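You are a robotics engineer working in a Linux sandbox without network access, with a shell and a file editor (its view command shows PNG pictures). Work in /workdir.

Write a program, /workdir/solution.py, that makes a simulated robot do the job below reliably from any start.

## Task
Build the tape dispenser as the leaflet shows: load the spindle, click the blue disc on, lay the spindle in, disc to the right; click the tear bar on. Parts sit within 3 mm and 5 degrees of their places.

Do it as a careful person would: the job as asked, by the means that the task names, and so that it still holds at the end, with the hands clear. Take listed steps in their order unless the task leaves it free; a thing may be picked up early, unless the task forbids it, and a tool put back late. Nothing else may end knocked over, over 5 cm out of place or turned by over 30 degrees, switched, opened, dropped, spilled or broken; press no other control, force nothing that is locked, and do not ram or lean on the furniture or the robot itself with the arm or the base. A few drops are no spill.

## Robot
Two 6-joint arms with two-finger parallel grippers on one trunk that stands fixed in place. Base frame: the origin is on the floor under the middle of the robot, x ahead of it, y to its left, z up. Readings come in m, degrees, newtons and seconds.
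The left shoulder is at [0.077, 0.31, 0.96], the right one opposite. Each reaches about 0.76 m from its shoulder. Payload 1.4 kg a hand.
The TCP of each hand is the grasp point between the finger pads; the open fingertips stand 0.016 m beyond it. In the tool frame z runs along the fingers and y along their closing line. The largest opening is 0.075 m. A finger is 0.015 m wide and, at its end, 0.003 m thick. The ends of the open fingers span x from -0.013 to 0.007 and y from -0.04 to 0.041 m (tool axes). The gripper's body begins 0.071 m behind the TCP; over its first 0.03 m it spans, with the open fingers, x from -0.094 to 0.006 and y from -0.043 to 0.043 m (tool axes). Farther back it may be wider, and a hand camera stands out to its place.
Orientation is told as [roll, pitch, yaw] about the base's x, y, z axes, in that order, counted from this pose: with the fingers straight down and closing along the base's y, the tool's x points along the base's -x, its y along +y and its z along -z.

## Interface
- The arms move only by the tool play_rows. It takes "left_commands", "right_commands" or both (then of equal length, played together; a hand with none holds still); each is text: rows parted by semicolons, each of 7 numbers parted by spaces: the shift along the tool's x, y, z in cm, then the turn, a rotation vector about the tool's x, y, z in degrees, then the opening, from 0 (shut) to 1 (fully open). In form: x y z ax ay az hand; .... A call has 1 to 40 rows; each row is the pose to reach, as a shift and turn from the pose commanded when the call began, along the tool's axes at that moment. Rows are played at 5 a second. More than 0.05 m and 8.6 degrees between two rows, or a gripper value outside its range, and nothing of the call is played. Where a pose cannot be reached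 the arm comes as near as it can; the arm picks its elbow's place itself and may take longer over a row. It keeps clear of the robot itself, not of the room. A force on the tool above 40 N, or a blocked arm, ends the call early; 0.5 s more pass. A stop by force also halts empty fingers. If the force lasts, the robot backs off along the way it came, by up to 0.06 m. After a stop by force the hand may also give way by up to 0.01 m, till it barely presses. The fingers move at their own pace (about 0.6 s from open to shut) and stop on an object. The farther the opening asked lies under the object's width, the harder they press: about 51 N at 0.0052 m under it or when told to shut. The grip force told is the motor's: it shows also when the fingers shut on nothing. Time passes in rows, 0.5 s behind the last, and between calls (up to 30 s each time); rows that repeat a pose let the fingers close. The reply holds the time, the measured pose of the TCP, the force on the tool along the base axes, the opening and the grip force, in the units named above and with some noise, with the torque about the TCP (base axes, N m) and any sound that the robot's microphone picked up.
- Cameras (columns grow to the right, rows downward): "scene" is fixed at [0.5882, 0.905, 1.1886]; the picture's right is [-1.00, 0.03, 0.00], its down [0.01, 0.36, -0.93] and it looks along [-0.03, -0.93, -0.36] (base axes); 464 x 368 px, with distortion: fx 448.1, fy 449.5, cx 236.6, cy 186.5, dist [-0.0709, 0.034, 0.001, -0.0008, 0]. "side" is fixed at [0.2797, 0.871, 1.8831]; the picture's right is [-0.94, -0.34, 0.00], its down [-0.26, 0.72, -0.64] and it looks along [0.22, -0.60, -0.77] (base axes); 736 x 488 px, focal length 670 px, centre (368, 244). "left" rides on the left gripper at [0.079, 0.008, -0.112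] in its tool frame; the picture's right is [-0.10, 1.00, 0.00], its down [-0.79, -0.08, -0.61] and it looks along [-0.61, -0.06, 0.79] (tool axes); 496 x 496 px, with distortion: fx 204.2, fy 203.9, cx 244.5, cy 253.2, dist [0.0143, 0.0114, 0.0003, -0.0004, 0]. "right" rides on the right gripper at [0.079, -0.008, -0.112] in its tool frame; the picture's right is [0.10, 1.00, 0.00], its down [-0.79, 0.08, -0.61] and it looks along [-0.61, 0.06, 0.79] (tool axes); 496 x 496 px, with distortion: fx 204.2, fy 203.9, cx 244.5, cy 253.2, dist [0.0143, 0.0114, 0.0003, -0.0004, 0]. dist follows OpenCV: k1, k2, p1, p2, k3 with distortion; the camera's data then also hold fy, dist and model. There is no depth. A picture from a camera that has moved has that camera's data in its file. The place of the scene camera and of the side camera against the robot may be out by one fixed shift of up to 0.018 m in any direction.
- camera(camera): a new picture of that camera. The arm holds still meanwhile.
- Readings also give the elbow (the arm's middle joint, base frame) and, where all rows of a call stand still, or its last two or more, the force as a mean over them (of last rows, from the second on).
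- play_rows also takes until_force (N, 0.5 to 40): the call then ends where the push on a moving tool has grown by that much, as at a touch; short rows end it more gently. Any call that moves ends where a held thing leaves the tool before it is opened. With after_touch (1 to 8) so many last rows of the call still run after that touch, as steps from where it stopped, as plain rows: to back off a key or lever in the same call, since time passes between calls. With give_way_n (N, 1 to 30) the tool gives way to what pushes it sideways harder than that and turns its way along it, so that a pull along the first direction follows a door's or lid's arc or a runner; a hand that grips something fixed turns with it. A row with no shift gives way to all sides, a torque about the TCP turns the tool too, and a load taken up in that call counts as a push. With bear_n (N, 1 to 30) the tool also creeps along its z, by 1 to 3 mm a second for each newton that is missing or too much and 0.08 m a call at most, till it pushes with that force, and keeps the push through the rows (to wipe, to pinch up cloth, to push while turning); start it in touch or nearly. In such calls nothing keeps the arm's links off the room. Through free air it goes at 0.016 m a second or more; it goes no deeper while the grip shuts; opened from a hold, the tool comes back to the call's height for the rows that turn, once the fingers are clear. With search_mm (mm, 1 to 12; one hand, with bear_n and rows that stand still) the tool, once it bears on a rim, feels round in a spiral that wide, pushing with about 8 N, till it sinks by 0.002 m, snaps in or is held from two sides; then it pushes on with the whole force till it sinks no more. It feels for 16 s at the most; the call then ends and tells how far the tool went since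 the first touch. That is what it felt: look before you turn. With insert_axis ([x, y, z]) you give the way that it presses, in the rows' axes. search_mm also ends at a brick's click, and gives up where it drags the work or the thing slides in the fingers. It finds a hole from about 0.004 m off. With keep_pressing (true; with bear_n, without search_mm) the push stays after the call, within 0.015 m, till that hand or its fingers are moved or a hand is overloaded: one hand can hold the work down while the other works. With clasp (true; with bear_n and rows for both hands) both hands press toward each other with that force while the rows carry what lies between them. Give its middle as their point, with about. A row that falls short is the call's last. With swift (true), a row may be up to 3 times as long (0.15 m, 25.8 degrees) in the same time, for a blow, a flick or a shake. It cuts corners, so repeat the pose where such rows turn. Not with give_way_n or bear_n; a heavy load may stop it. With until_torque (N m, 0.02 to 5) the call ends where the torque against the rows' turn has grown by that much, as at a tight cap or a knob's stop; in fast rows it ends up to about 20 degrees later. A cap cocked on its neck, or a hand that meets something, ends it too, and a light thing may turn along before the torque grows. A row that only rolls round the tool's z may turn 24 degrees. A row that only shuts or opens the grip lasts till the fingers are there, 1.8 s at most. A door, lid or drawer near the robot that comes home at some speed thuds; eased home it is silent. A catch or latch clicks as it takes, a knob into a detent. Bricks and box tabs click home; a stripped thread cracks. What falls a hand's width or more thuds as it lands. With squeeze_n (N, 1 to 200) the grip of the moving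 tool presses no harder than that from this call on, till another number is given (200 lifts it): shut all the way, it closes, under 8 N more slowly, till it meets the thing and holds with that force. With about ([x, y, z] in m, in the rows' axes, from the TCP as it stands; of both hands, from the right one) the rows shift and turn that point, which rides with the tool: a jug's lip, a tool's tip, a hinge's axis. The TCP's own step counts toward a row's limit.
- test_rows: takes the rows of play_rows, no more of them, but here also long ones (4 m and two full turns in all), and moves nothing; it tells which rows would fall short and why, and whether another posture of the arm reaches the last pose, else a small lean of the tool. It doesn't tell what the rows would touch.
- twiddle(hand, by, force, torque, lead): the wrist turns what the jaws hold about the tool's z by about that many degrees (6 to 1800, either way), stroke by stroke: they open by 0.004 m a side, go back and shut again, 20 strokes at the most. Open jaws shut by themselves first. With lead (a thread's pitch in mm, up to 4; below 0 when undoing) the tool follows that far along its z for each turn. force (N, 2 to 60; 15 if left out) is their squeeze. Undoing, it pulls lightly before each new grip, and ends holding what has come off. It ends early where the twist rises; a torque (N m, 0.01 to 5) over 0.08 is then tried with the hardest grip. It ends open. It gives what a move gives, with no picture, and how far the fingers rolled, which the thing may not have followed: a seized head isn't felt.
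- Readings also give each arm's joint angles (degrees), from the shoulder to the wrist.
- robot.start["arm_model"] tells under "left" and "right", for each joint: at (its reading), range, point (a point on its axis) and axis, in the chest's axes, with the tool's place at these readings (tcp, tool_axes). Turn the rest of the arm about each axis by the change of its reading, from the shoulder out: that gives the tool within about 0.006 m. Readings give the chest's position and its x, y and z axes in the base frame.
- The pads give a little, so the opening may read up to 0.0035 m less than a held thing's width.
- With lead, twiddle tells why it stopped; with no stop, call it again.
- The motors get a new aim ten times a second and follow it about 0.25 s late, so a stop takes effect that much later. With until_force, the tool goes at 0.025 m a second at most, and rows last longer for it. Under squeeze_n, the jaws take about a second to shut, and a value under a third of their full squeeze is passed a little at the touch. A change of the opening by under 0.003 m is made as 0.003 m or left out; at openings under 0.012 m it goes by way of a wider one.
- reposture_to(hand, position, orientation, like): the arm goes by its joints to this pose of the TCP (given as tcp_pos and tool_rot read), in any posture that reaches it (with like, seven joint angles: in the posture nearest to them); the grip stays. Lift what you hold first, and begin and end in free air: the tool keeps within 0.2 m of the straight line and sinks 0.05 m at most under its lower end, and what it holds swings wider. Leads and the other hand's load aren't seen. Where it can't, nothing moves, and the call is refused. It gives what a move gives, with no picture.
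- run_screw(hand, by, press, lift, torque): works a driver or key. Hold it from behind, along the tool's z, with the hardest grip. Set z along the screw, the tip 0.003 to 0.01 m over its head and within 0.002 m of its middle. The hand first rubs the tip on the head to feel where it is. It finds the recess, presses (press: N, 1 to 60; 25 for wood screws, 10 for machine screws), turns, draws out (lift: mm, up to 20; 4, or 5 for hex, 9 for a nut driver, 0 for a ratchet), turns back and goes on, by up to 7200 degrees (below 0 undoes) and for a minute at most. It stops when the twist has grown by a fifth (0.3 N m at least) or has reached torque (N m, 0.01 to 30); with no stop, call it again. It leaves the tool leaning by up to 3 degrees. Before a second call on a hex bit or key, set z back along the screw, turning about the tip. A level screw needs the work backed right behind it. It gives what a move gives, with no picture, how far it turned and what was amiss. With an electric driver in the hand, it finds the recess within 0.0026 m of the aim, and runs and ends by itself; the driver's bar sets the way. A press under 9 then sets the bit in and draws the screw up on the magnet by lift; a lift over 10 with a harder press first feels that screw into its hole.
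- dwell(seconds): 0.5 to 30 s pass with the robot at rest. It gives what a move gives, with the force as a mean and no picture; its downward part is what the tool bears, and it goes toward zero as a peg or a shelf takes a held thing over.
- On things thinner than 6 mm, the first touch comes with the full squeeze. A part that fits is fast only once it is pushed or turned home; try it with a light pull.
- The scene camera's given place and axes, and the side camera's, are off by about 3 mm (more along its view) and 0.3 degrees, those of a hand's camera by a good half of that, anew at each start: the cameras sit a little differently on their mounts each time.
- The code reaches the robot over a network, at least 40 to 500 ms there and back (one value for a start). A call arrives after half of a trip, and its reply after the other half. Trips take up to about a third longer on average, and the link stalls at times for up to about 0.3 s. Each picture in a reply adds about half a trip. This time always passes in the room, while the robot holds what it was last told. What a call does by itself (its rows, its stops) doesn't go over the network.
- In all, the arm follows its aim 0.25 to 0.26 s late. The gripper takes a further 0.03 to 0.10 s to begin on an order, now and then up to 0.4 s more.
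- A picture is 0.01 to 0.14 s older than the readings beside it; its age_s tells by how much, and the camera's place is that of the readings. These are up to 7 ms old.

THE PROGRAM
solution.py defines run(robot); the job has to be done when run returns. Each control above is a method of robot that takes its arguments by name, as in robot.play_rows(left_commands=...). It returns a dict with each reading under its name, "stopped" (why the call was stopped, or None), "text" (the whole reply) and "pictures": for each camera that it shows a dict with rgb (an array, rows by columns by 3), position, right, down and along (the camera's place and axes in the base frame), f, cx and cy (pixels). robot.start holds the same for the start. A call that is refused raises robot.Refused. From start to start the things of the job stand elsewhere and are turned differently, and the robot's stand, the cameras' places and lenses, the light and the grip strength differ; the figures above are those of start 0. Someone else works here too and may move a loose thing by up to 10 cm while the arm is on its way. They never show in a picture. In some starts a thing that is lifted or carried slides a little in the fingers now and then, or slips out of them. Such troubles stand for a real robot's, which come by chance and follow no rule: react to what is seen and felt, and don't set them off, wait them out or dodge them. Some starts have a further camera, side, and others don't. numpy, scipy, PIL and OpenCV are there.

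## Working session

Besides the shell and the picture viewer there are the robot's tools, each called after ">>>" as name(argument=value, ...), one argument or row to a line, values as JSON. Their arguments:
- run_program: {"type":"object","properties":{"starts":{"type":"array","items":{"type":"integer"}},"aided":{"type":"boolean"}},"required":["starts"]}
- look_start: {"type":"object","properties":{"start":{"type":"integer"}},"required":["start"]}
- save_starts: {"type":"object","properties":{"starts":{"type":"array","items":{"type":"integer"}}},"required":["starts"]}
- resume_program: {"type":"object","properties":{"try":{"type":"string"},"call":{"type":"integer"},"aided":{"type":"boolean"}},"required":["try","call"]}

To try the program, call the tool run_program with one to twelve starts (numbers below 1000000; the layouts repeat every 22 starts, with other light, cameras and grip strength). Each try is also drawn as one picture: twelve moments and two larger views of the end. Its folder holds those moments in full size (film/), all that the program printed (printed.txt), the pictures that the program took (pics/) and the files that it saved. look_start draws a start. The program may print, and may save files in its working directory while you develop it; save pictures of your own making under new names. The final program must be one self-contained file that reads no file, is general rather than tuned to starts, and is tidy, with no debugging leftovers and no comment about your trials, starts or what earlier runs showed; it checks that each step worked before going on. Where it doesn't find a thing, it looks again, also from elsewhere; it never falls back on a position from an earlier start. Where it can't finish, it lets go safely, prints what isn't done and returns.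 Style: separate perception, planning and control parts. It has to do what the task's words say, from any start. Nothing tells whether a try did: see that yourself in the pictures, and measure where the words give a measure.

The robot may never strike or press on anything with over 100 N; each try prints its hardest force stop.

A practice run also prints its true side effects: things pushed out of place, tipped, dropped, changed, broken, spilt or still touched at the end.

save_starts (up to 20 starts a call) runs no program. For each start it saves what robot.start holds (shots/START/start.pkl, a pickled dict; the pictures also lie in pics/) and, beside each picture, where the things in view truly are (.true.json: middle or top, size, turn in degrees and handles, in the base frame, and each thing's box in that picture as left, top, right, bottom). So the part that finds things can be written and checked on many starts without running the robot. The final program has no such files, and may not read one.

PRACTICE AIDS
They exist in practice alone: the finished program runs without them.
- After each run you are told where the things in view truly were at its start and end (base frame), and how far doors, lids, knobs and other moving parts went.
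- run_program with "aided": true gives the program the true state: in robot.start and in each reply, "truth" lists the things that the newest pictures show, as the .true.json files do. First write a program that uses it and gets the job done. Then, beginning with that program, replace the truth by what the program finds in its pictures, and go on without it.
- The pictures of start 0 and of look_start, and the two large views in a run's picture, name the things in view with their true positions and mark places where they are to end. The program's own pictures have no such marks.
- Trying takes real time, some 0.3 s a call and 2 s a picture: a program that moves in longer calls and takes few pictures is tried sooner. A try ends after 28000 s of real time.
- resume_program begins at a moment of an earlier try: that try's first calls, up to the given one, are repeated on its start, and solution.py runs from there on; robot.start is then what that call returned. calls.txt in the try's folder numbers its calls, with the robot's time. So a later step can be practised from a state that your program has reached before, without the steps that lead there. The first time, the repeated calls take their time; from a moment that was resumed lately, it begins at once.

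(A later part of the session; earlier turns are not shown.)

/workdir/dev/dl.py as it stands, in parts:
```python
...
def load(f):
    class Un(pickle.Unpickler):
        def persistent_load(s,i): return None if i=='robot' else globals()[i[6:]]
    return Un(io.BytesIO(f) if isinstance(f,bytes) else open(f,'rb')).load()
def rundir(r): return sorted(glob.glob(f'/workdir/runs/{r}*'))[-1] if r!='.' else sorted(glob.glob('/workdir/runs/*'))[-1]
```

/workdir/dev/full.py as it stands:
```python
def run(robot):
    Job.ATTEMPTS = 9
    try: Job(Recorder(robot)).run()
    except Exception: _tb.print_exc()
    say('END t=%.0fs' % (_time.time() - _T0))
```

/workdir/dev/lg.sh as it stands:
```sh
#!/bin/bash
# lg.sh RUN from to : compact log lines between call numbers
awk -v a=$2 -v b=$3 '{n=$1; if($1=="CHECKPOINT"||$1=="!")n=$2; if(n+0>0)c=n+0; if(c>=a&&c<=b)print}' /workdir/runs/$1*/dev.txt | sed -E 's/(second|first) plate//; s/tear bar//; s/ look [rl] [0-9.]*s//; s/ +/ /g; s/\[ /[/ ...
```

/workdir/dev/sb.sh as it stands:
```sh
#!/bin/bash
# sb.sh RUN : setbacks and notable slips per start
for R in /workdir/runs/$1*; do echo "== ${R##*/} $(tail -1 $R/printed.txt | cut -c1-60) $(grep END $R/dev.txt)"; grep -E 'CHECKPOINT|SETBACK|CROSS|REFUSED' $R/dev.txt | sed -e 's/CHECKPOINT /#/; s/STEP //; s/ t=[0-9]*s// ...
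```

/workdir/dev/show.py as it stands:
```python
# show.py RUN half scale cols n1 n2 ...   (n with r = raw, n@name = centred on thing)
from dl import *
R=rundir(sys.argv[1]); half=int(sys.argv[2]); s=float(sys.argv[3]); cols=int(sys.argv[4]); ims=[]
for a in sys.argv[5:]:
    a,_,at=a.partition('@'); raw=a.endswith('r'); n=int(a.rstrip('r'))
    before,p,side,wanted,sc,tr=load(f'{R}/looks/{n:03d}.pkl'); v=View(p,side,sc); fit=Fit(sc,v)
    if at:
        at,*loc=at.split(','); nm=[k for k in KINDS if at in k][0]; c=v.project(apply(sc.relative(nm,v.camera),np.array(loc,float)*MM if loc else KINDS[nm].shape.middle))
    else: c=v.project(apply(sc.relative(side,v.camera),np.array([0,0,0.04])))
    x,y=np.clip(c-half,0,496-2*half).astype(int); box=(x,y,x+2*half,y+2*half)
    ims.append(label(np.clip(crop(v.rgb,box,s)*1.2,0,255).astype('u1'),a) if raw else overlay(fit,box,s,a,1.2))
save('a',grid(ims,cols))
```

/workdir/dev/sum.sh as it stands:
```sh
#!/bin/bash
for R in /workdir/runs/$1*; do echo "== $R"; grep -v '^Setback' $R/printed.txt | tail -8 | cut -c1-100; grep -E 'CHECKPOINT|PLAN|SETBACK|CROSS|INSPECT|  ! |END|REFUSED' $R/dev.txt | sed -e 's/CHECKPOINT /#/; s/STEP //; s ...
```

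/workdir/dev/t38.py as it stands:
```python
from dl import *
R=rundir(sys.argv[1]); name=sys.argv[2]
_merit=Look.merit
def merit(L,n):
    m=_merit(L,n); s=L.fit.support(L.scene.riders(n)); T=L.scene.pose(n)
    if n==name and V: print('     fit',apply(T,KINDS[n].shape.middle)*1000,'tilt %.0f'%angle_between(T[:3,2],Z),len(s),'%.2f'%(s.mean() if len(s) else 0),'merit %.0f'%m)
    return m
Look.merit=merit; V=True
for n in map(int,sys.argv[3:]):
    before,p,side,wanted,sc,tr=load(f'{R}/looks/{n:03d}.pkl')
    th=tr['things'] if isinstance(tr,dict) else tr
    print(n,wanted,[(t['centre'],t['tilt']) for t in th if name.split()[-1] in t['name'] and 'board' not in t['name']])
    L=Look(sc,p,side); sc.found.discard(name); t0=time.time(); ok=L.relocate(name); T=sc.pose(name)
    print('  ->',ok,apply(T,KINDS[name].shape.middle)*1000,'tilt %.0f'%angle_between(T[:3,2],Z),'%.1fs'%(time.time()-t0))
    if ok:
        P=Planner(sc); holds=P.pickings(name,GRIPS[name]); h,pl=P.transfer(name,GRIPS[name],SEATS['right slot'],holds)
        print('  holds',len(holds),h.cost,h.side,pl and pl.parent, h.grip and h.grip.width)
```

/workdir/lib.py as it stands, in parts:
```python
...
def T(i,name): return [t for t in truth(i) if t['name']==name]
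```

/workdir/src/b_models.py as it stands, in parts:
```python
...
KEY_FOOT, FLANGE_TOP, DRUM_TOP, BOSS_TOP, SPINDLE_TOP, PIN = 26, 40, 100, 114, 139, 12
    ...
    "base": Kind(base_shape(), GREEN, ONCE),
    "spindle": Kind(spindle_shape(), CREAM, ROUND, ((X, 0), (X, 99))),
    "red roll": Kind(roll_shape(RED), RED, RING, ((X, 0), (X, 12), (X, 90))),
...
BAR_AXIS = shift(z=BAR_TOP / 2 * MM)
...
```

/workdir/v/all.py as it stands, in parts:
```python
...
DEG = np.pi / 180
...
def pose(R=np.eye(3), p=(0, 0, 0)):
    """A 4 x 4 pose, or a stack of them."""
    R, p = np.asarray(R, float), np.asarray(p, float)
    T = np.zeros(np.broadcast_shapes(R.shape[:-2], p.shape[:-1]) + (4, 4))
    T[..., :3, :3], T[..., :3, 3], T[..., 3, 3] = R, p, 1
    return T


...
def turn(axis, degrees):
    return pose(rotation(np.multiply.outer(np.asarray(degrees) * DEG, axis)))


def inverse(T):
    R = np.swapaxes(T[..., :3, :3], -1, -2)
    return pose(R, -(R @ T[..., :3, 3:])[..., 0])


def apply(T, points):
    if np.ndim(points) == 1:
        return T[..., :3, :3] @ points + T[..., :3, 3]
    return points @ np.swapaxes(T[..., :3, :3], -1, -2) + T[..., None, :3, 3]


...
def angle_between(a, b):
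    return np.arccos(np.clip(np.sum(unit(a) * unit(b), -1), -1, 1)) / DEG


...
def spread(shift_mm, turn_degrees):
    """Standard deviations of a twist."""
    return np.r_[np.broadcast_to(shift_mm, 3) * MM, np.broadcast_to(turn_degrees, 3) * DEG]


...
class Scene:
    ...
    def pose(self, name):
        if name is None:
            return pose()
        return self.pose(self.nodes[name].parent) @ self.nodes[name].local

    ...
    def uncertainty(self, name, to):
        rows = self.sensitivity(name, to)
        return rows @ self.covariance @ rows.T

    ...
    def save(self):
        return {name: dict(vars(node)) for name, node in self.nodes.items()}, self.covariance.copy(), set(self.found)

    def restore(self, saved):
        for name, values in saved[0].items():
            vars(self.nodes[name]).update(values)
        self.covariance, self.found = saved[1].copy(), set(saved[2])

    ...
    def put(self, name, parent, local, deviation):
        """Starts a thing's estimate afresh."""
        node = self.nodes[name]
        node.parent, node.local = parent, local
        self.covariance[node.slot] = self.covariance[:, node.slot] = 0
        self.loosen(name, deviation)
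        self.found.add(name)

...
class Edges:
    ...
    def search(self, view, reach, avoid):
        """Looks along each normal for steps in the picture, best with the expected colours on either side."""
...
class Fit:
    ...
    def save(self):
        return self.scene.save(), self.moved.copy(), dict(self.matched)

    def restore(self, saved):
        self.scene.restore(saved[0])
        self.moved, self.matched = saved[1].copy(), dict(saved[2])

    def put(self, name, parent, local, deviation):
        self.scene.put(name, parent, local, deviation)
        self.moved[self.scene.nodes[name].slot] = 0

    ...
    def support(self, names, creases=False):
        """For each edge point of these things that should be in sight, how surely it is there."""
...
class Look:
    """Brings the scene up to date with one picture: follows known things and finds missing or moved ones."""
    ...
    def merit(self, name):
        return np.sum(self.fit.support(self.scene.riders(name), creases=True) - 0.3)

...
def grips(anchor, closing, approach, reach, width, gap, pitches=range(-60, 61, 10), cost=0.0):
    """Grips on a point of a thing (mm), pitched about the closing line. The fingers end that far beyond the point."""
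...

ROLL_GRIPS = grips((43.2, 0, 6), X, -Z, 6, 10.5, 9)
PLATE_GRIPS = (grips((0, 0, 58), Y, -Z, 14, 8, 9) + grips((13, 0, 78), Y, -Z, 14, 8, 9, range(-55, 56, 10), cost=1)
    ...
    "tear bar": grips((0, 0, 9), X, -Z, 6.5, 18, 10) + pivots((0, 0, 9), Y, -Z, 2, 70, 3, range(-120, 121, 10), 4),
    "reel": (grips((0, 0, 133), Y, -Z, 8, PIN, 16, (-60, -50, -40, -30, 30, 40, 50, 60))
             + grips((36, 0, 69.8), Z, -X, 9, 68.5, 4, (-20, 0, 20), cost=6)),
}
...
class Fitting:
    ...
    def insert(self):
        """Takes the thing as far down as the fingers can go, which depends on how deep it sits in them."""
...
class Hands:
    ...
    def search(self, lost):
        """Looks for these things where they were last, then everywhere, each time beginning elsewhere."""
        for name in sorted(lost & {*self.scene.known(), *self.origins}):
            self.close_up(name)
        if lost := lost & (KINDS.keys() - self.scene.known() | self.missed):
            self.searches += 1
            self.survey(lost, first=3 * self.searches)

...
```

```bash
cd /workdir/dev; ./sb.sh 051 | cut -c1-110; ./sum.sh 051_start1023 170 | tail -12; ./sum.sh 051_start1022 200 | grep notches | head -4
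```

```text
== 051_start1018 The tape dispenser is built. END t=1179s
== 051_start1022 Not done: lay the spindle in, disc to the right; click the t END t=1472s
   #23 socket #0 SETBACK the left arm was halted: stopped in row 4 (left hand): the held thing left the tool
   #274 notches #0 SETBACK the right arm was halted: stopped in row 6 (right hand): the held thing left the to
   #287 notches #1 SETBACK can't see the spindle
   #316 notches #2 SETBACK can't see the spindle
   #341 notches #3 SETBACK can't see the spindle
   #368 notches #4 SETBACK can't see the spindle
   #393 notches #5 SETBACK can't see the spindle
   #420 notches #6 SETBACK can't see the spindle
   #445 notches #7 SETBACK can't see the spindle
   #472 notches #8 SETBACK can't see the spindle
== 051_start1023 Not done: click the tear bar on END t=2858s
   #130 spacer #0 SETBACK the left arm was halted: stopped in row 7 (left hand): the held thing left the tool
   #275 ridge #0 SETBACK the tear bar doesn't go in
   #420 ridge #1 SETBACK the tear bar doesn't go in
   #537 ridge #2 SETBACK the tear bar doesn't go in
   #630 ridge #3 SETBACK the tear bar sticks on its way in
   #690 ridge #4 SETBACK the tear bar sticks on its way in
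   #720 ridge #5 SETBACK the tear bar sticks on its way in
   #740 ridge #6 SETBACK the tear bar doesn't go in
   #818 ridge #7 SETBACK the tear bar doesn't go in
== 051_start1024 The tape dispenser is built. END t=1746s
   #22 left slot #0 CROSS [4.6 -0.3 -4.4 -0.2 -3.2 0.1]
   #132 spacer #0 SETBACK the left arm was halted: stopped in row 10 (left hand): the held thing left the tool
   #306 notches #0 SETBACK the spindle sticks on its way in
   #445 ridge #1 SETBACK found no way to take the tear bar
== 051_start1025 The tape dispenser is built. END t=1301s
   #91 right slot #0 CROSS [0.8 -0.3 -3.6 -0.2 -1.5 0.2]
   #142 red roll #0 SETBACK the left arm was halted: stopped in row 6 (left hand): the held thing left the too
   #161 red roll #2 SETBACK the left arm was halted: stopped in row 7 (left hand): the held thing left the too
   #289 notches #0 CROSS [5.4 -2.2 0.7 0.3 -1. -0.1]
== 051_start1026 The tape dispenser is built. END t=1037s
   #224 notches #0 CROSS [0.6 1.8 2.5 -0.4 -0.1 0.1]
== 051_start1027 The tape dispenser is built. END t=1095s
   #246 notches #0 CROSS [-0.8 -2.5 2.2 0.4 -0.1 -0.3]
== 051_start1028 The tape dispenser is built. END t=926s
   #26 left slot #0 CROSS [-2.3 -0.1 1.8 -0.1 2.2 0.1]
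== 051_start1029 The tape dispenser is built. END t=940s
== 051_start1030 The tape dispenser is built. END t=1139s
   #101 right slot #0 CROSS [-1.2 -0.1 -4.9 -0. 0.4 -0. ]
   #101 right slot #0 SETBACK the first plate sticks on its way in
   #141 right slot #1 CROSS [-4.1 0.1 3.9 0.1 2.7 -0.1]
   #278 notches #0 CROSS [2. 0.6 1.9 0.3 0.5 -0.1]
== 051_start1031 The tape dispenser is built. END t=1101s
   #210 notches #0 SETBACK the spindle sticks on its way in
   #272 ridge #0 SETBACK the tear bar has moved
== 051_start1032 The tape dispenser is built. END t=1294s
   #296 ridge #0 SETBACK the tear bar has moved
   #303 ridge #1 SETBACK the tear bar has moved
#204 boss #0 | disc right 2.9 p30w42  |  ! 237 {'heard': 'snap'} | 
#240 notches #0 | spindle right 4.8 p30w12  | CROSS [0.3 1.7 1.6 -0.4 1. 0.3] | I spindle [-0. 0.3 -1.4] 1 | 
#275 ridge #0 | tear bar right 3.5 p10w18  | SETBACK the tear bar doesn't go in | 
#420 ridge #1 | tear bar right 2.9 p10w18  | SETBACK the tear bar doesn't go in | 
#537 ridge #2 | tear bar right 4.3 p10w18  | SETBACK the tear bar doesn't go in | 
#630 ridge #3 | tear bar right 4.7 p10w18  | SETBACK the tear bar sticks on its way in | 
#690 ridge #4 | tear bar right 6.3 p10w18  | SETBACK the tear bar sticks on its way in | 
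#720 ridge #5 | tear bar right 6.6 p10w18  | SETBACK the tear bar sticks on its way in | 
#740 ridge #6 | tear bar right 8.2 p10w18  | SETBACK the tear bar doesn't go in | 
#818 ridge #7 | tear bar right 8.5 p10w18  | SETBACK the tear bar doesn't go in | 
#895 ridge #8 | tear bar right 5.2 p10w18 via table [275. -60. 0.] | I tear bar [0.2 0.3 -0.9] 1 | END | 

#274 notches #0 | spindle right 5.0 p30w12  |  ! 286 {'stopped': 'stopped in row 6 (right hand): the held thing left the tool | SETBACK the right arm was halted: stopped in row 6 (right hand): the hel
#287 notches #1 | SETBACK can't see the spindle | 
#316 notches #2 | SETBACK can't see the spindle | 
#341 notches #3 | SETBACK can't see the spindle | 
```

```bash
cd /workdir/dev; export OMP_NUM_THREADS=1 OPENBLAS_NUM_THREADS=1; ./lg.sh 051_start1023 275 335 110
```

```text
275 spindle 183/0.70 te [9.6 17.5 2. ] low 776 tilt 90/91
INSPECT spindle [-0. 0.3 -1.4] 1
CHECKPOINT 275 STEP ridge #0 t=861s
PLAN right cost 3.5 pitch 10 w 18 
278 70/0.86 te [16.4 13.2 1.2] low 750 tilt 12/7
280 82/0.86 te [16.2 13.4 0.6] low 750 tilt 12/7
285 48/0.82 te [17. 14.1 1.2] low 750 tilt 12/7
287 48/0.76 te [17.1 13.7 0.4] low 801 tilt 13/7
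291 base 444/0.73 50/0.64 te [10.4 15.5 -2.1] low 863 tilt 15/2
291 seen off [3.5 0.9 36. ] rot [2. -0.4 -0.2] F [-3.5 -4.3 -0.8]
294 base 402/0.74 50/0.66 te [10.7 16. -2.3] low 842 tilt 22/8
294 seen off [-4.3 -8.7 15.5] rot [7.7 0.9 0.3] F [-2.8 0.5 7.5]
297 base 412/0.74 50/0.70 te [10.4 16.4 -2.1] low 842 tilt 23/11
297 seen off [-4.1 -8.5 15. ] rot [10.7 0.8 -0. ] F [0.7 0.4 10.8]
300 base 419/0.73 50/0.65 te [10.3 16. -2. ] low 842 tilt 21/8
300 seen off [-4.2 -8.8 15.5] rot [7.8 0.7 -0.5] F [-3.6 -2.5 6.5]
301 go 9.5 off [-3.7 -7.8 16.6] rot [9.1 0.4 0.1] F [-0.5 2.1 14.2]
302 base 414/0.73 50/0.68 te [10.6 16.4 -2.8] low 842 tilt 22/10
302 seen off [-4.1 -8.7 15.3] rot [10. 0.5 0.1] F [-0.5 2.1 14.2]
303 go 18.3 off [1.6 -2.1 16.7] rot [10.3 0. 0.4] F [-4.2 -4. -0.1]
306 base 442/0.74 50/0.64 te [10.3 16.1 -1.9] low 844 tilt 23/11
306 seen off [1.6 -2.7 17.2] rot [10.7 -0.1 0.6] F [0.6 1. -1.9]
309 base 440/0.74 50/0.73 te [10.3 15.7 -2.5] low 847 tilt 22/11
309 seen off [1.4 -2.5 19.9] rot [10.5 -0.3 0.1] F [-2.2 -2.4 -1.4]
312 base 438/0.75 50/0.67 te [10.4 15.5 -2.7] low 846 tilt 22/11
312 seen off [2.2 -2.3 19.1] rot [10.6 -0.5 -0.4] F [3.1 2. -0.9]
313 go 13.1 off [6.2 -1.7 19.4] rot [10.1 -1.8 0.5] F [0.9 4.6 13. ]
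314 base 459/0.74 50/0.64 te [10.3 15.1 -2.8] low 845 tilt 22/10
314 seen off [5. -0.4 18.6] rot [9.9 -1.9 0.8] F [0.9 4.6 13. ]
315 go 21.6 off [-1.1 0.4 21.3] rot [11.4 0.6 0.6] F [-0.2 0.2 -1.8]
317 base 439/0.75 50/0.68 te [10.1 15.8 -1.8] low 851 tilt 22/9
317 seen off [1.5 -5. 24. ] rot [9.2 -0.1 0.1] F [-1.8 -0.9 0.6]
318 go 18.0 off [5. 1.9 19.4] rot [11.1 -0.9 0.1] F [0.8 1.1 5.4]
319 base 456/0.74 50/0.64 te [10.3 15.4 -2.4] low 846 tilt 24/12
319 seen off [4.5 0.8 19.4] rot [11.8 -0.9 0.1] F [0.8 1.1 5.4]
320 go 13.4 off [0.6 -5.8 13. ] rot [9.4 -0.3 -0.1] F [0.2 0.3 1.6]
321 go 7.0 off [1.1 -3.6 11.7] rot [9.9 -0.2 -0.1] F [-1.9 1.3 9.9]
322 base 432/0.75 50/0.67 te [10.3 15.4 -1.3] low 838 tilt 21/8
322 seen off [0.6 -3.9 11.2] rot [7.9 -0.2 0.5] F [-1.9 1.3 9.9]
323 go 5.2 off [1.2 -3.1 11.5] rot [10.2 -0.4 0.1] F [-3.8 -0.5 8.9]
324 base 430/0.74 50/0.66 te [10.1 16.6 -2.5] low 838 tilt 23/12
324 seen off [0.2 -4.2 11.5] rot [11.6 -0.3 -0.6] F [-3.8 -0.5 8.9]
325 go 14.5 off [0.9 -3.8 14.5] rot [10.2 0.2 0.6] F [-3.8 -3.6 -0.4]
328 base 440/0.74 50/0.72 te [10.6 15.5 -1.7] low 841 tilt 22/8
328 seen off [0.5 -4. 14.3] rot [8.2 -0.1 1. ] F [0.3 -0.9 -2.2]
331 base 426/0.74 50/0.71 te [10.4 15.8 -2. ] low 841 tilt 24/9
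331 seen off [0.5 -4.9 14.9] rot [9.3 0.3 0.7] F [0.4 0.8 -2.8]
334 base 424/0.74 50/0.71 te [10.3 16.2 -2.8] low 842 tilt 25/13
334 seen off [0.3 -3.7 15.3] rot [12.4 -0.2 -0.3] F [-0.4 -2.2 -1.5]
335 go 9.3 off [0.7 -4.3 11.6] rot [9.8 -0.6 0.4] F [2.1 1.3 4. ]
```

```bash
cd /workdir/dev; export OMP_NUM_THREADS=1 OPENBLAS_NUM_THREADS=1; rm -f ../v/a.png; python show.py 051_start1023 65 2.4 4 278r@tear 278@tear 280r@tear 280@tear 287r@tear 287@tear 291r@tear 291@tear 294r@tear 294@tear 322r@tear 322@tear; ./lg.sh 051_start1023 20 24 120; ./lg.sh 051_start1023 884 912 120
```

```text
 20 
 22 56/0.81 te [11.8 14.5 1.6] low 750 tilt 12/9
CHECKPOINT 22 STEP left slot #0 t=73s
PLAN right cost 0.5 pitch 20 w 8 
884 base 430/0.71 50/0.75 te [10. 14.9 -4.6] low 847 tilt 1/12
884 seen off [-5.3 0.8 9.6] rot [-11.9 -0.4 0.7] F [2.2 4.1 4.8]
885 go 3.6 off [-5.3 -1. 8.9] rot [-11.9 -0.1 0.4] F [0.5 4. 7. ]
886 base 429/0.69 50/0.76 te [10.2 14.9 -4.4] low 847 tilt 1/12
886 seen off [-5.4 -2.4 9.2] rot [-12.4 -0.2 0.4] F [0.5 4. 7. ]
887 go 12.2 off [-3.5 5.4 12.5] rot [-9.6 0.2 -0.3] F [-0.7 -0.3 -1.6]
890 base 460/0.69 50/0.73 te [10.4 15.6 -4.5] low 848 tilt 3/10
890 seen off [2.8 2.9 12.3] rot [-10.2 0.1 -0.3] F [-2.5 -2.1 -0.8]
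891 go 6.3 off [3.2 2.5 10.4] rot [-10.6 0.1 -0.1] F [-1.3 1.1 5.6]
892 base 468/0.70 50/0.72 te [10. 15.1 -4.6] low 847 tilt 3/11
892 seen off [3. 2.3 11.1] rot [-10.9 0. -0.1] F [-1.3 1.1 5.6]
893 go 14.1 off [3.3 4.9 14.7] rot [-9.8 0.2 -0.2] F [-0.6 0.2 -2.1]
SETBACK the doesn't go in
CHECKPOINT 895 STEP ridge #8 t=2789s
PLAN right cost 5.2 pitch 10 w 18 via table [275. -60. 0.]
898 50/0.76 te [10.6 13.9 -6.4] low 785 tilt 17/1
898 seen off [-0.6 -1.7 49.7] rot [1.3 -0.8 0.2] F [-0.2 -0.2 1.6]
900 50/0.78 te [10.1 13.7 -5.7] low 765 tilt 15/0
900 seen off [0.8 0.3 29. ] rot [-0.2 -0.3 -0.1] F [-1.7 -3.3 1. ]
901 go 23.0 off [-0.1 0.4 23. ] rot [-0. 0. -0.] F [-0.2 -0.1 1.5]
902 go 17.0 off [-0.1 -0. 17.5] rot [-0.1 0.1 0.1] F [-0.6 -0.2 1.5]
903 go 12.5 off [-0.7 -1.4 13.7] rot [-0.2 0.3 0.1] F [-1.1 -1.7 3.2]
904 50/0.76 te [10.3 14.2 -6.7] low 750 tilt 15/1
904 seen off [-0.4 -2.3 14. ] rot [-0.7 0.6 0.1] F [-1.1 -1.7 3.2]
905 go 8.0 off [-0.3 -1.1 14.9] rot [-0.4 0.3 -0. ] F [5.1 4.7 8.5]
906 50/0.73 te [10.8 13.8 -6. ] low 750 tilt 15/0
906 seen off [-0.9 -2.8 14.3] rot [-0.2 0.3 0. ] F [5.1 4.7 8.5]
910 43/0.82 te [10.8 12.5 -0.7] low 750 tilt 0/1
INSPECT [0.2 0.3 -0.9] 1
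END t=2858s
```

View /workdir/v/a.png

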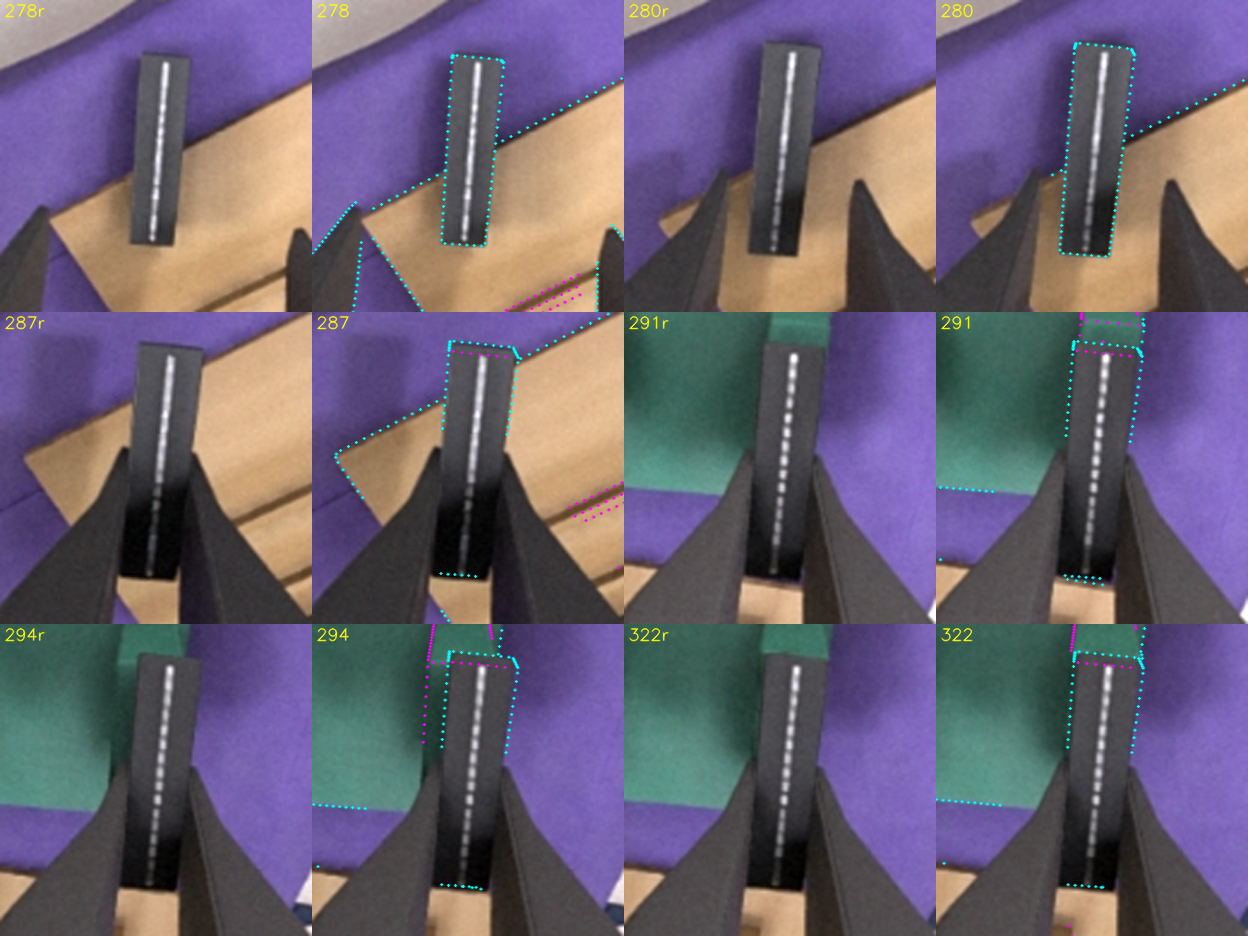

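```bash
cd /workdir/dev; cat > t39.py <<'E'
import glob,re,sys
for R in sorted(glob.glob('/workdir/runs/'+sys.argv[1]+'_*')):
    L=open(R+'/dev.txt').read().split('\n'); out=[]; pre=[]
    for l in L:
        m=re.search(r'look (.).* base \d+.* tear bar (\d+)/(\S+) .*tilt (\d+)/(\d+)',l)
        if m: out.append((int(m[4]),int(m[5])))
        m=re.search(r'look (.) \S+ tear bar (\d+)/(\S+) .*tilt (\d+)/(\d+)',l)
        if m and not out: pre.append((int(m[4]),int(m[5])))
    print(R[14:],'pre',pre[:1],pre[-2:],'held',out[:3],len(out))
E
python t39.py '05[01]'; python t39.py 042
```

```text
050_start1012 pre [(0, 1)] [(0, 1), (0, 1)] held [(1, 0), (11, 10), (10, 10)] 28
050_start1013 pre [(0, 1)] [(0, 1), (1, 1)] held [(1, 0), (10, 10), (10, 10)] 7
050_start1014 pre [(90, 90)] [(0, 1), (0, 0)] held [(1, 1), (10, 10), (10, 10)] 6
050_start1015 pre [(0, 2)] [(0, 1), (1, 1)] held [(2, 2), (10, 10), (10, 10)] 5
050_start1016 pre [(90, 91)] [(90, 92), (90, 92)] held [(2, 1), (10, 10), (11, 10)] 16
050_start1017 pre [(0, 1)] [(0, 1), (0, 1)] held [(0, 0), (10, 10), (10, 10)] 5
050_start1018 pre [] [] held [] 0
050_start1019 pre [(10, 10)] [(10, 11), (11, 12)] held [(3, 2), (10, 10), (10, 10)] 14
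050_start1020 pre [(90, 89)] [(90, 90), (90, 90)] held [(0, 1), (10, 10), (10, 10)] 7
050_start1021 pre [(90, 89)] [(90, 90), (90, 90)] held [(1, 1), (10, 10), (9, 10)] 20
050_start1022 pre [(0, 2)] [(0, 2)] held [] 0
051_start1018 pre [(90, 90)] [(0, 1), (0, 1)] held [(1, 2), (11, 10), (10, 10)] 4
051_start1022 pre [(0, 5)] [(0, 5)] held [] 0
051_start1023 pre [(12, 9)] [(12, 7), (13, 7)] held [(15, 2), (22, 8), (23, 11)] 211
051_start1024 pre [(10, 10)] [(1, 2), (1, 2)] held [(1, 2), (10, 10), (9, 9)] 13
051_start1025 pre [(0, 2)] [(0, 1), (0, 1)] held [(1, 1), (10, 10), (11, 10)] 5
051_start1026 pre [(0, 2)] [(0, 0), (0, 0)] held [(1, 1), (10, 10), (10, 10)] 5
051_start1027 pre [(12, 11)] [(12, 12), (12, 12)] held [(1, 0), (11, 10), (11, 10)] 6
051_start1028 pre [(11, 11)] [(11, 11), (10, 10)] held [(1, 1), (10, 10), (10, 10)] 7
051_start1029 pre [(0, 1)] [(0, 4), (0, 2)] held [(2, 2), (9, 10), (10, 10)] 5
051_start1030 pre [(0, 1)] [(0, 1), (0, 1)] held [(0, 0), (10, 11), (9, 9)] 5
051_start1031 pre [(11, 92)] [(10, 9), (11, 9)] held [(2, 0), (9, 9), (10, 10)] 5
051_start1032 pre [(90, 87)] [(7, 5), (7, 6)] held [(4, 1), (13, 12), (11, 12)] 5
042_start44 pre [(0, 1)] [(0, 4), (0, 3)] held [(3, 2), (11, 10), (10, 10)] 4
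042_start49 pre [(0, 2)] [(0, 1), (1, 1)] held [(1, 1), (11, 10), (11, 11)] 5
042_start51 pre [(10, 11)] [(10, 11), (10, 10)] held [] 0
042_start53 pre [(90, 89)] [(90, 90), (91, 91)] held [(2, 2), (10, 10), (10, 10)] 5
042_start55 pre [(12, 11)] [(12, 11), (12, 11)] held [(1, 1), (10, 9), (10, 10)] 4
042_start56 pre [(10, 10)] [(0, 1), (0, 0)] held [(1, 1), (10, 10), (10, 10)] 4
042_start76 pre [(0, 1)] [(0, 1), (0, 1)] held [(0, 1), (9, 11), (8, 8)] 6
042_start80 pre [(0, 94)] [(0, 94)] held [] 0
042_start81 pre [(12, 11)] [(12, 11), (12, 11)] held [(1, 1), (10, 9), (11, 10)] 22
042_start85 pre [(11, 11)] [(11, 28), (11, 28)] held [] 0
042_start89 pre [(0, 2)] [(0, 0), (0, 1)] held [(2, 1), (10, 10), (10, 10)] 9
042_start96 pre [(90, 89)] [(90, 90), (90, 90)] held [(0, 1), (10, 10), (11, 10)] 48
```

```bash
cd /workdir/dev; export OMP_NUM_THREADS=1 OPENBLAS_NUM_THREADS=1; sed -n 222,232p ../src/b_models.py; cat > t40.py <<'E'
from dl import *
R=rundir(sys.argv[1]); name='tear bar'
for n in map(int,sys.argv[2:]):
    before,p,side,wanted,sc,tr=load(f'{R}/looks/{n:03d}.pkl')
    th=tr['things'] if isinstance(tr,dict) else tr
    t=[t for t in th if t['name']==name][0]
    print(n,t['tilt'],t['yaw'], 'sd',np.sqrt(np.diag(sc.uncertainty(name,side+' camera')))*U)
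    L=Look(sc,p,side); sv=L.fit.save(); par=sc.nodes[name].parent; loc=sc.nodes[name].local
    for a in (0,-8,-16,8,16):
        L.fit.restore(sv); L.fit.put(name,par,loc@BAR_AXIS@turn(X,a)@inverse(BAR_AXIS),spread(3,4) if par=='table' else spread((.3,2,2),(3,.3,.3))); L.fit.run([name]); T=sc.pose(name); s=L.fit.support([name])
        print('   %3d'%a,'tilt %.0f'%angle_between(T[:3,2],Z),'pitch %.0f roll %.0f'%(np.arcsin(T[2,1])/DEG,np.arcsin(T[2,0])/DEG),len(s),'%.2f'%s.mean(),'merit %.0f'%L.merit(name),(t['centre']-apply(T,np.array([0,0,.0075])))*1000)
E
python t40.py 051_start1023 22 278 280 285 287 291 322
```

```text
    "second plate": PLATE,
    "spacer": Kind(Shape().cylinder(92, -5, 5, BLACK).cylinder(76, -5, 5), BLACK, RING, ((X, 0), (X, 12), (X, 28))),
    "tear bar": Kind(bar_shape(), BLACK, TWICE, ((Y, 0), (X, 11), (Y, 90))),
}
REEL = Kind(reel_shape(), (RED, YELLOW, BLUE, CREAM), ROUND, ((X, 0), (X, 90)))  # the loaded spindle as a whole
BAR_AXIS = shift(z=BAR_TOP / 2 * MM)
FIXTURES, PLATES = ("base", "plate board", "roll board"), ("first plate", "second plate")

# A finger from its tip up, in mm along the tool's z: how thick it is, and the x of its far edge.
FULL_OPENING, FINGER_TIP, FINGER_FRONT = 0.075, 16, 8
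FINGER_BACK = np.array([(16, 3), (-10, 6), (-17, 8), (-54, 24)])
22 12 148.0 sd [0.31 0.43 0.93 1.06 1.51 0.33]
     0 tilt 13 pitch -0 roll 13 68 0.84 merit 36 [12.98 14.07  0.  ]
    -8 tilt 12 pitch -5 roll 11 42 0.88 merit 25 [12.84 13.97  0.79]
   -16 tilt 15 pitch -12 roll 9 65 0.85 merit 36 [12.72 13.85  1.45]
     8 tilt 15 pitch 7 roll 13 68 0.81 merit 34 [12.79 14.83 -0.97]
    16 tilt 14 pitch 9 roll 10 57 0.83 merit 30 [13.02 14.87 -1.28]
278 12 148.0 sd [0.25 0.27 0.82 0.64 0.9  0.26]
     0 tilt 9 pitch -3 roll 8 72 0.86 merit 40 [16.9  12.88 -0.05]
    -8 tilt 12 pitch -10 roll 7 60 0.86 merit 34 [16.66 12.99  1.36]
   -16 tilt 17 pitch -16 roll 7 60 0.86 merit 34 [16.62 13.04  1.38]
     8 tilt 9 pitch 2 roll 9 72 0.87 merit 41 [16.6  13.11 -0.67]
    16 tilt 13 pitch 8 roll 10 72 0.85 merit 39 [16.53 13.24 -1.99]
280 12 148.0 sd [0.23 0.3  0.84 0.72 0.87 0.23]
     0 tilt 10 pitch -4 roll 9 84 0.84 merit 46 [16.91 12.92 -0.74]
    -8 tilt 11 pitch -9 roll 7 70 0.84 merit 38 [16.91 13.03  0.65]
   -16 tilt 16 pitch -15 roll 7 70 0.83 merit 37 [16.73 13.    1.61]
     8 tilt 9 pitch 1 roll 9 84 0.85 merit 46 [16.78 13.19 -1.59]
    16 tilt 10 pitch 4 roll 9 83 0.85 merit 45 [17.07 13.28 -3.2 ]
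285 12 148.0 sd [0.11 0.28 0.63 0.82 0.2  0.21]
     0 tilt 8 pitch -4 roll 7 49 0.77 merit 23 [17.55 13.83  0.59]
    -8 tilt 13 pitch -11 roll 7 36 0.82 merit 19 [17.7  13.51  2.09]
   -16 tilt 17 pitch -15 roll 7 38 0.83 merit 20 [17.56 13.32  3.02]
     8 tilt 7 pitch 1 roll 7 48 0.76 merit 23 [18.   13.71  0.24]
    16 tilt 10 pitch 7 roll 7 48 0.71 merit 20 [18.11 13.78 -0.2 ]
287 13 148.0 sd [0.11 0.29 0.63 0.82 0.2  0.21]
     0 tilt 9 pitch -5 roll 7 50 0.73 merit 21 [17.69 13.44 -0.57]
    -8 tilt 12 pitch -9 roll 7 50 0.71 merit 20 [17.5  13.28  0.58]
   -16 tilt 15 pitch -13 roll 7 38 0.75 merit 17 [16.94 13.38  1.62]
     8 tilt 8 pitch 4 roll 8 47 0.77 merit 23 [17.65 13.8  -1.4 ]
    16 tilt 10 pitch 6 roll 8 47 0.68 merit 18 [17.99 13.84 -2.4 ]
291 15 -86.0 sd [0.11 0.29 0.63 0.83 0.2  0.22]
     0 tilt 7 pitch -7 roll 0 52 0.62 merit 16 [10.13 16.62 -3.57]
    -8 tilt 11 pitch -11 roll -0 38 0.72 merit 16 [10.42 15.58 -1.49]
   -16 tilt 17 pitch -17 roll -0 38 0.80 merit 19 [10.69 15.96 -0.91]
     8 tilt 1 pitch 1 roll 0 50 0.59 merit 15 [10.23 16.16 -2.52]
    16 tilt 11 pitch 11 roll 0 48 0.57 merit 13 [10.03 16.22 -0.36]
322 21 -86.0 sd [0.1  0.3  0.64 0.84 0.2  0.21]
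     0 tilt 8 pitch -8 roll -0 50 0.72 merit 22 [10.17 15.05 -0.6 ]
    -8 tilt 19 pitch -19 roll -0 38 0.69 merit 15 [10.55 16.33 -1.24]
   -16 tilt 22 pitch -22 roll -0 38 0.74 merit 17 [10.73 15.39 -0.06]
     8 tilt 3 pitch -3 roll -0 48 0.68 merit 18 [ 9.92 15.49 -2.26]
    16 tilt 7 pitch 7 roll -0 49 0.57 merit 13 [ 9.87 15.71  0.26]
```

```bash
cd /workdir/dev; export OMP_NUM_THREADS=1 OPENBLAS_NUM_THREADS=1; cat > /tmp/e.py <<'E'
import sys; sys.path.insert(0,"/workdir/dev"); from ed import *
sub('b','ROUND, ((X, 0), (X, 99))),','ROUND, ((X, 0), (X, 38), (X, 99))),')
sub('b','ROUND, ((X, 0), (X, 90)))  # the loaded spindle as a whole','ROUND, ((X, 0), (X, 38), (X, 90), (X, 145)))  # the loaded spindle')
sub('f','''    "reel": (grips((0, 0, 133), Y, -Z, 8, PIN, 16, (-60, -50, -40, -30, 30, 40, 50, 60))
''','''    "reel": (grips((0, 0, SPINDLE_TOP - 6), Y, -Z, 8, PIN, 16, SLANTED) + grips((0, 0, 6), Y, Z, 8, PIN, 16, SLANTED, cost=1)
''')
sub('f','ROLL_GRIPS = grips(','SLANTED = (-60, -50, -40, -30, 30, 40, 50, 60)\nROLL_GRIPS = grips(')
E
python /tmp/e.py; ls ../runs/051_start1022/looks | grep pkl | awk -F. '$1>280 && $1<345{printf "%s ",$1}'; cat t31.py; ./lg.sh 051_start1022 274 292 120
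```

```text
283 285 292 295 298 301 304 307 310 313 316 318 320 323 326 329 332 335 338 341 344 from dl import *
r=rundir(sys.argv[1]); ims=[]; word=sys.argv[2]
for n in map(int,sys.argv[3:]):
    b,p,side,w,sc,tr=load(f'{r}/looks/{n:03d}.pkl'); th=tr['things'] if isinstance(tr,dict) else tr
    c=[t['centre'] for t in th if t['name']==word]
    if not c: print(n,'not in view'); continue
    v=View(p,side,sc); px=v.project(apply(inverse(sc.pose(v.camera)),np.array(c[0]))); print(n,c,px)
    x,y=np.clip(px.astype(int),60,435); ims.append(label(np.clip(crop(v.rgb,(x-60,y-60,x+60,y+60),3),0,255).astype('u1'),str(n)))
save('a',grid(ims,3))
CHECKPOINT 274 STEP notches #0 t=817s
PLAN spindle right cost 5.0 pitch 30 w 12 
276 spindle 236/0.70 te [0.8 -6.8 1.2] low 758 tilt 0/1
278 spindle 266/0.73 te [0.6 -6.4 1.3] low 758 tilt 0/1
283 spindle 267/0.75 te [0.9 -6.2 0.7] low 758 tilt 0/1
285 spindle 267/0.74 te [0.9 -6.5 1.2] low 801 tilt 2/2
 ! 286 {'stopped': 'stopped in row 6 (right hand): the held thing left the tool; the commanded pose is now the measured 
SETBACK the right arm was halted: stopped in row 6 (right hand): the held thing left the tool; the commanded pose is now
CHECKPOINT 287 STEP notches #1 t=859s
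292 
```

```bash
cd /workdir/dev; export OMP_NUM_THREADS=1 OPENBLAS_NUM_THREADS=1; rm -f ../v/a.png; python t31.py 051_start1022 "tape spindle" 292 295 298 301 304 307 310 313 316 | tr '\n' ';'; sed -i "s/GRIPS\[name\],SEATS\['right slot'\]/fam,SEATS[seat]/; s/holds=P.pickings(name,GRIPS\[name\])/fam,seat=(GRIPS['reel'],'notches') if name=='spindle' else (GRIPS[name],'right slot'); holds=P.pickings(name,fam)/" t38.py; sed -i 's/L=Look(sc,p,side); sc.found.discard(name)/L=Look(sc,p,side); sc.found.add(name); sc.nodes[name].parent="table"/' t38.py; python t38.py 051_start1022 spindle 292 295 298 301 304 307 310 313 316
```

```text
292 [[0.337, 0.307, 0.814]] [411.82 186.14];295 [[0.337, 0.307, 0.814]] [529.1  157.99];298 [[0.337, 0.307, 0.814]] [185.26 142.51];301 [[0.337, 0.307, 0.814]] [329.63 300.88];304 [[0.337, 0.307, 0.814]] [279.02 226.77];307 [[0.337, 0.307, 0.814]] [552.29 240.4 ];310 [[0.337, 0.307, 0.814]] [293.91 135.48];313 [[0.337, 0.307, 0.814]] [547.93 144.14];316 [[0.337, 0.307, 0.814]] [402.31  12.88];292 ('spindle',) [([0.337, 0.307, 0.814], 152)]
     fit [332.25 313.82 813.08] tilt 151 158 0.76 merit 81
  -> True [332.25 313.82 813.08] tilt 151 1.5s
  holds 27 5.49662494188398 left base 0.012
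295 ('spindle',) [([0.337, 0.307, 0.814], 152)]
  -> False [330.31 139.66 913.2 ] tilt 3 1.1s
298 ('spindle',) [([0.337, 0.307, 0.814], 152)]
     fit [332.49 314.   812.35] tilt 153 187 0.66 merit 71
  -> True [332.49 314.   812.35] tilt 153 1.2s
  holds 27 5.401953872848685 left base 0.012
301 ('spindle',) [([0.337, 0.307, 0.814], 152)]
  -> False [330.24 139.66 913.09] tilt 3 1.1s
304 ('spindle',) [([0.337, 0.307, 0.814], 152)]
     fit [331.52 314.17 812.86] tilt 151 133 0.70 merit 53
     fit [331.85 314.16 813.03] tilt 150 124 0.71 merit 52
  -> True [331.52 314.17 812.86] tilt 151 1.2s
  holds 27 5.556827237331068 left base 0.012
307 ('spindle',) [([0.337, 0.307, 0.814], 152)]
  -> False [330.31 139.66 913.02] tilt 3 0.6s
310 ('spindle',) [([0.337, 0.307, 0.814], 152)]
     fit [331.77 313.99 813.26] tilt 151 144 0.72 merit 63
  -> True [331.77 313.99 813.26] tilt 151 1.0s
  holds 30 5.418239962755704 left base 0.012
313 ('spindle',) [([0.337, 0.307, 0.814], 152)]
  -> False [330.29 139.63 913.07] tilt 3 1.2s
316 ('spindle',) [([0.337, 0.307, 0.814], 152)]
  -> False [330.32 139.62 913.02] tilt 3 0.8s
```

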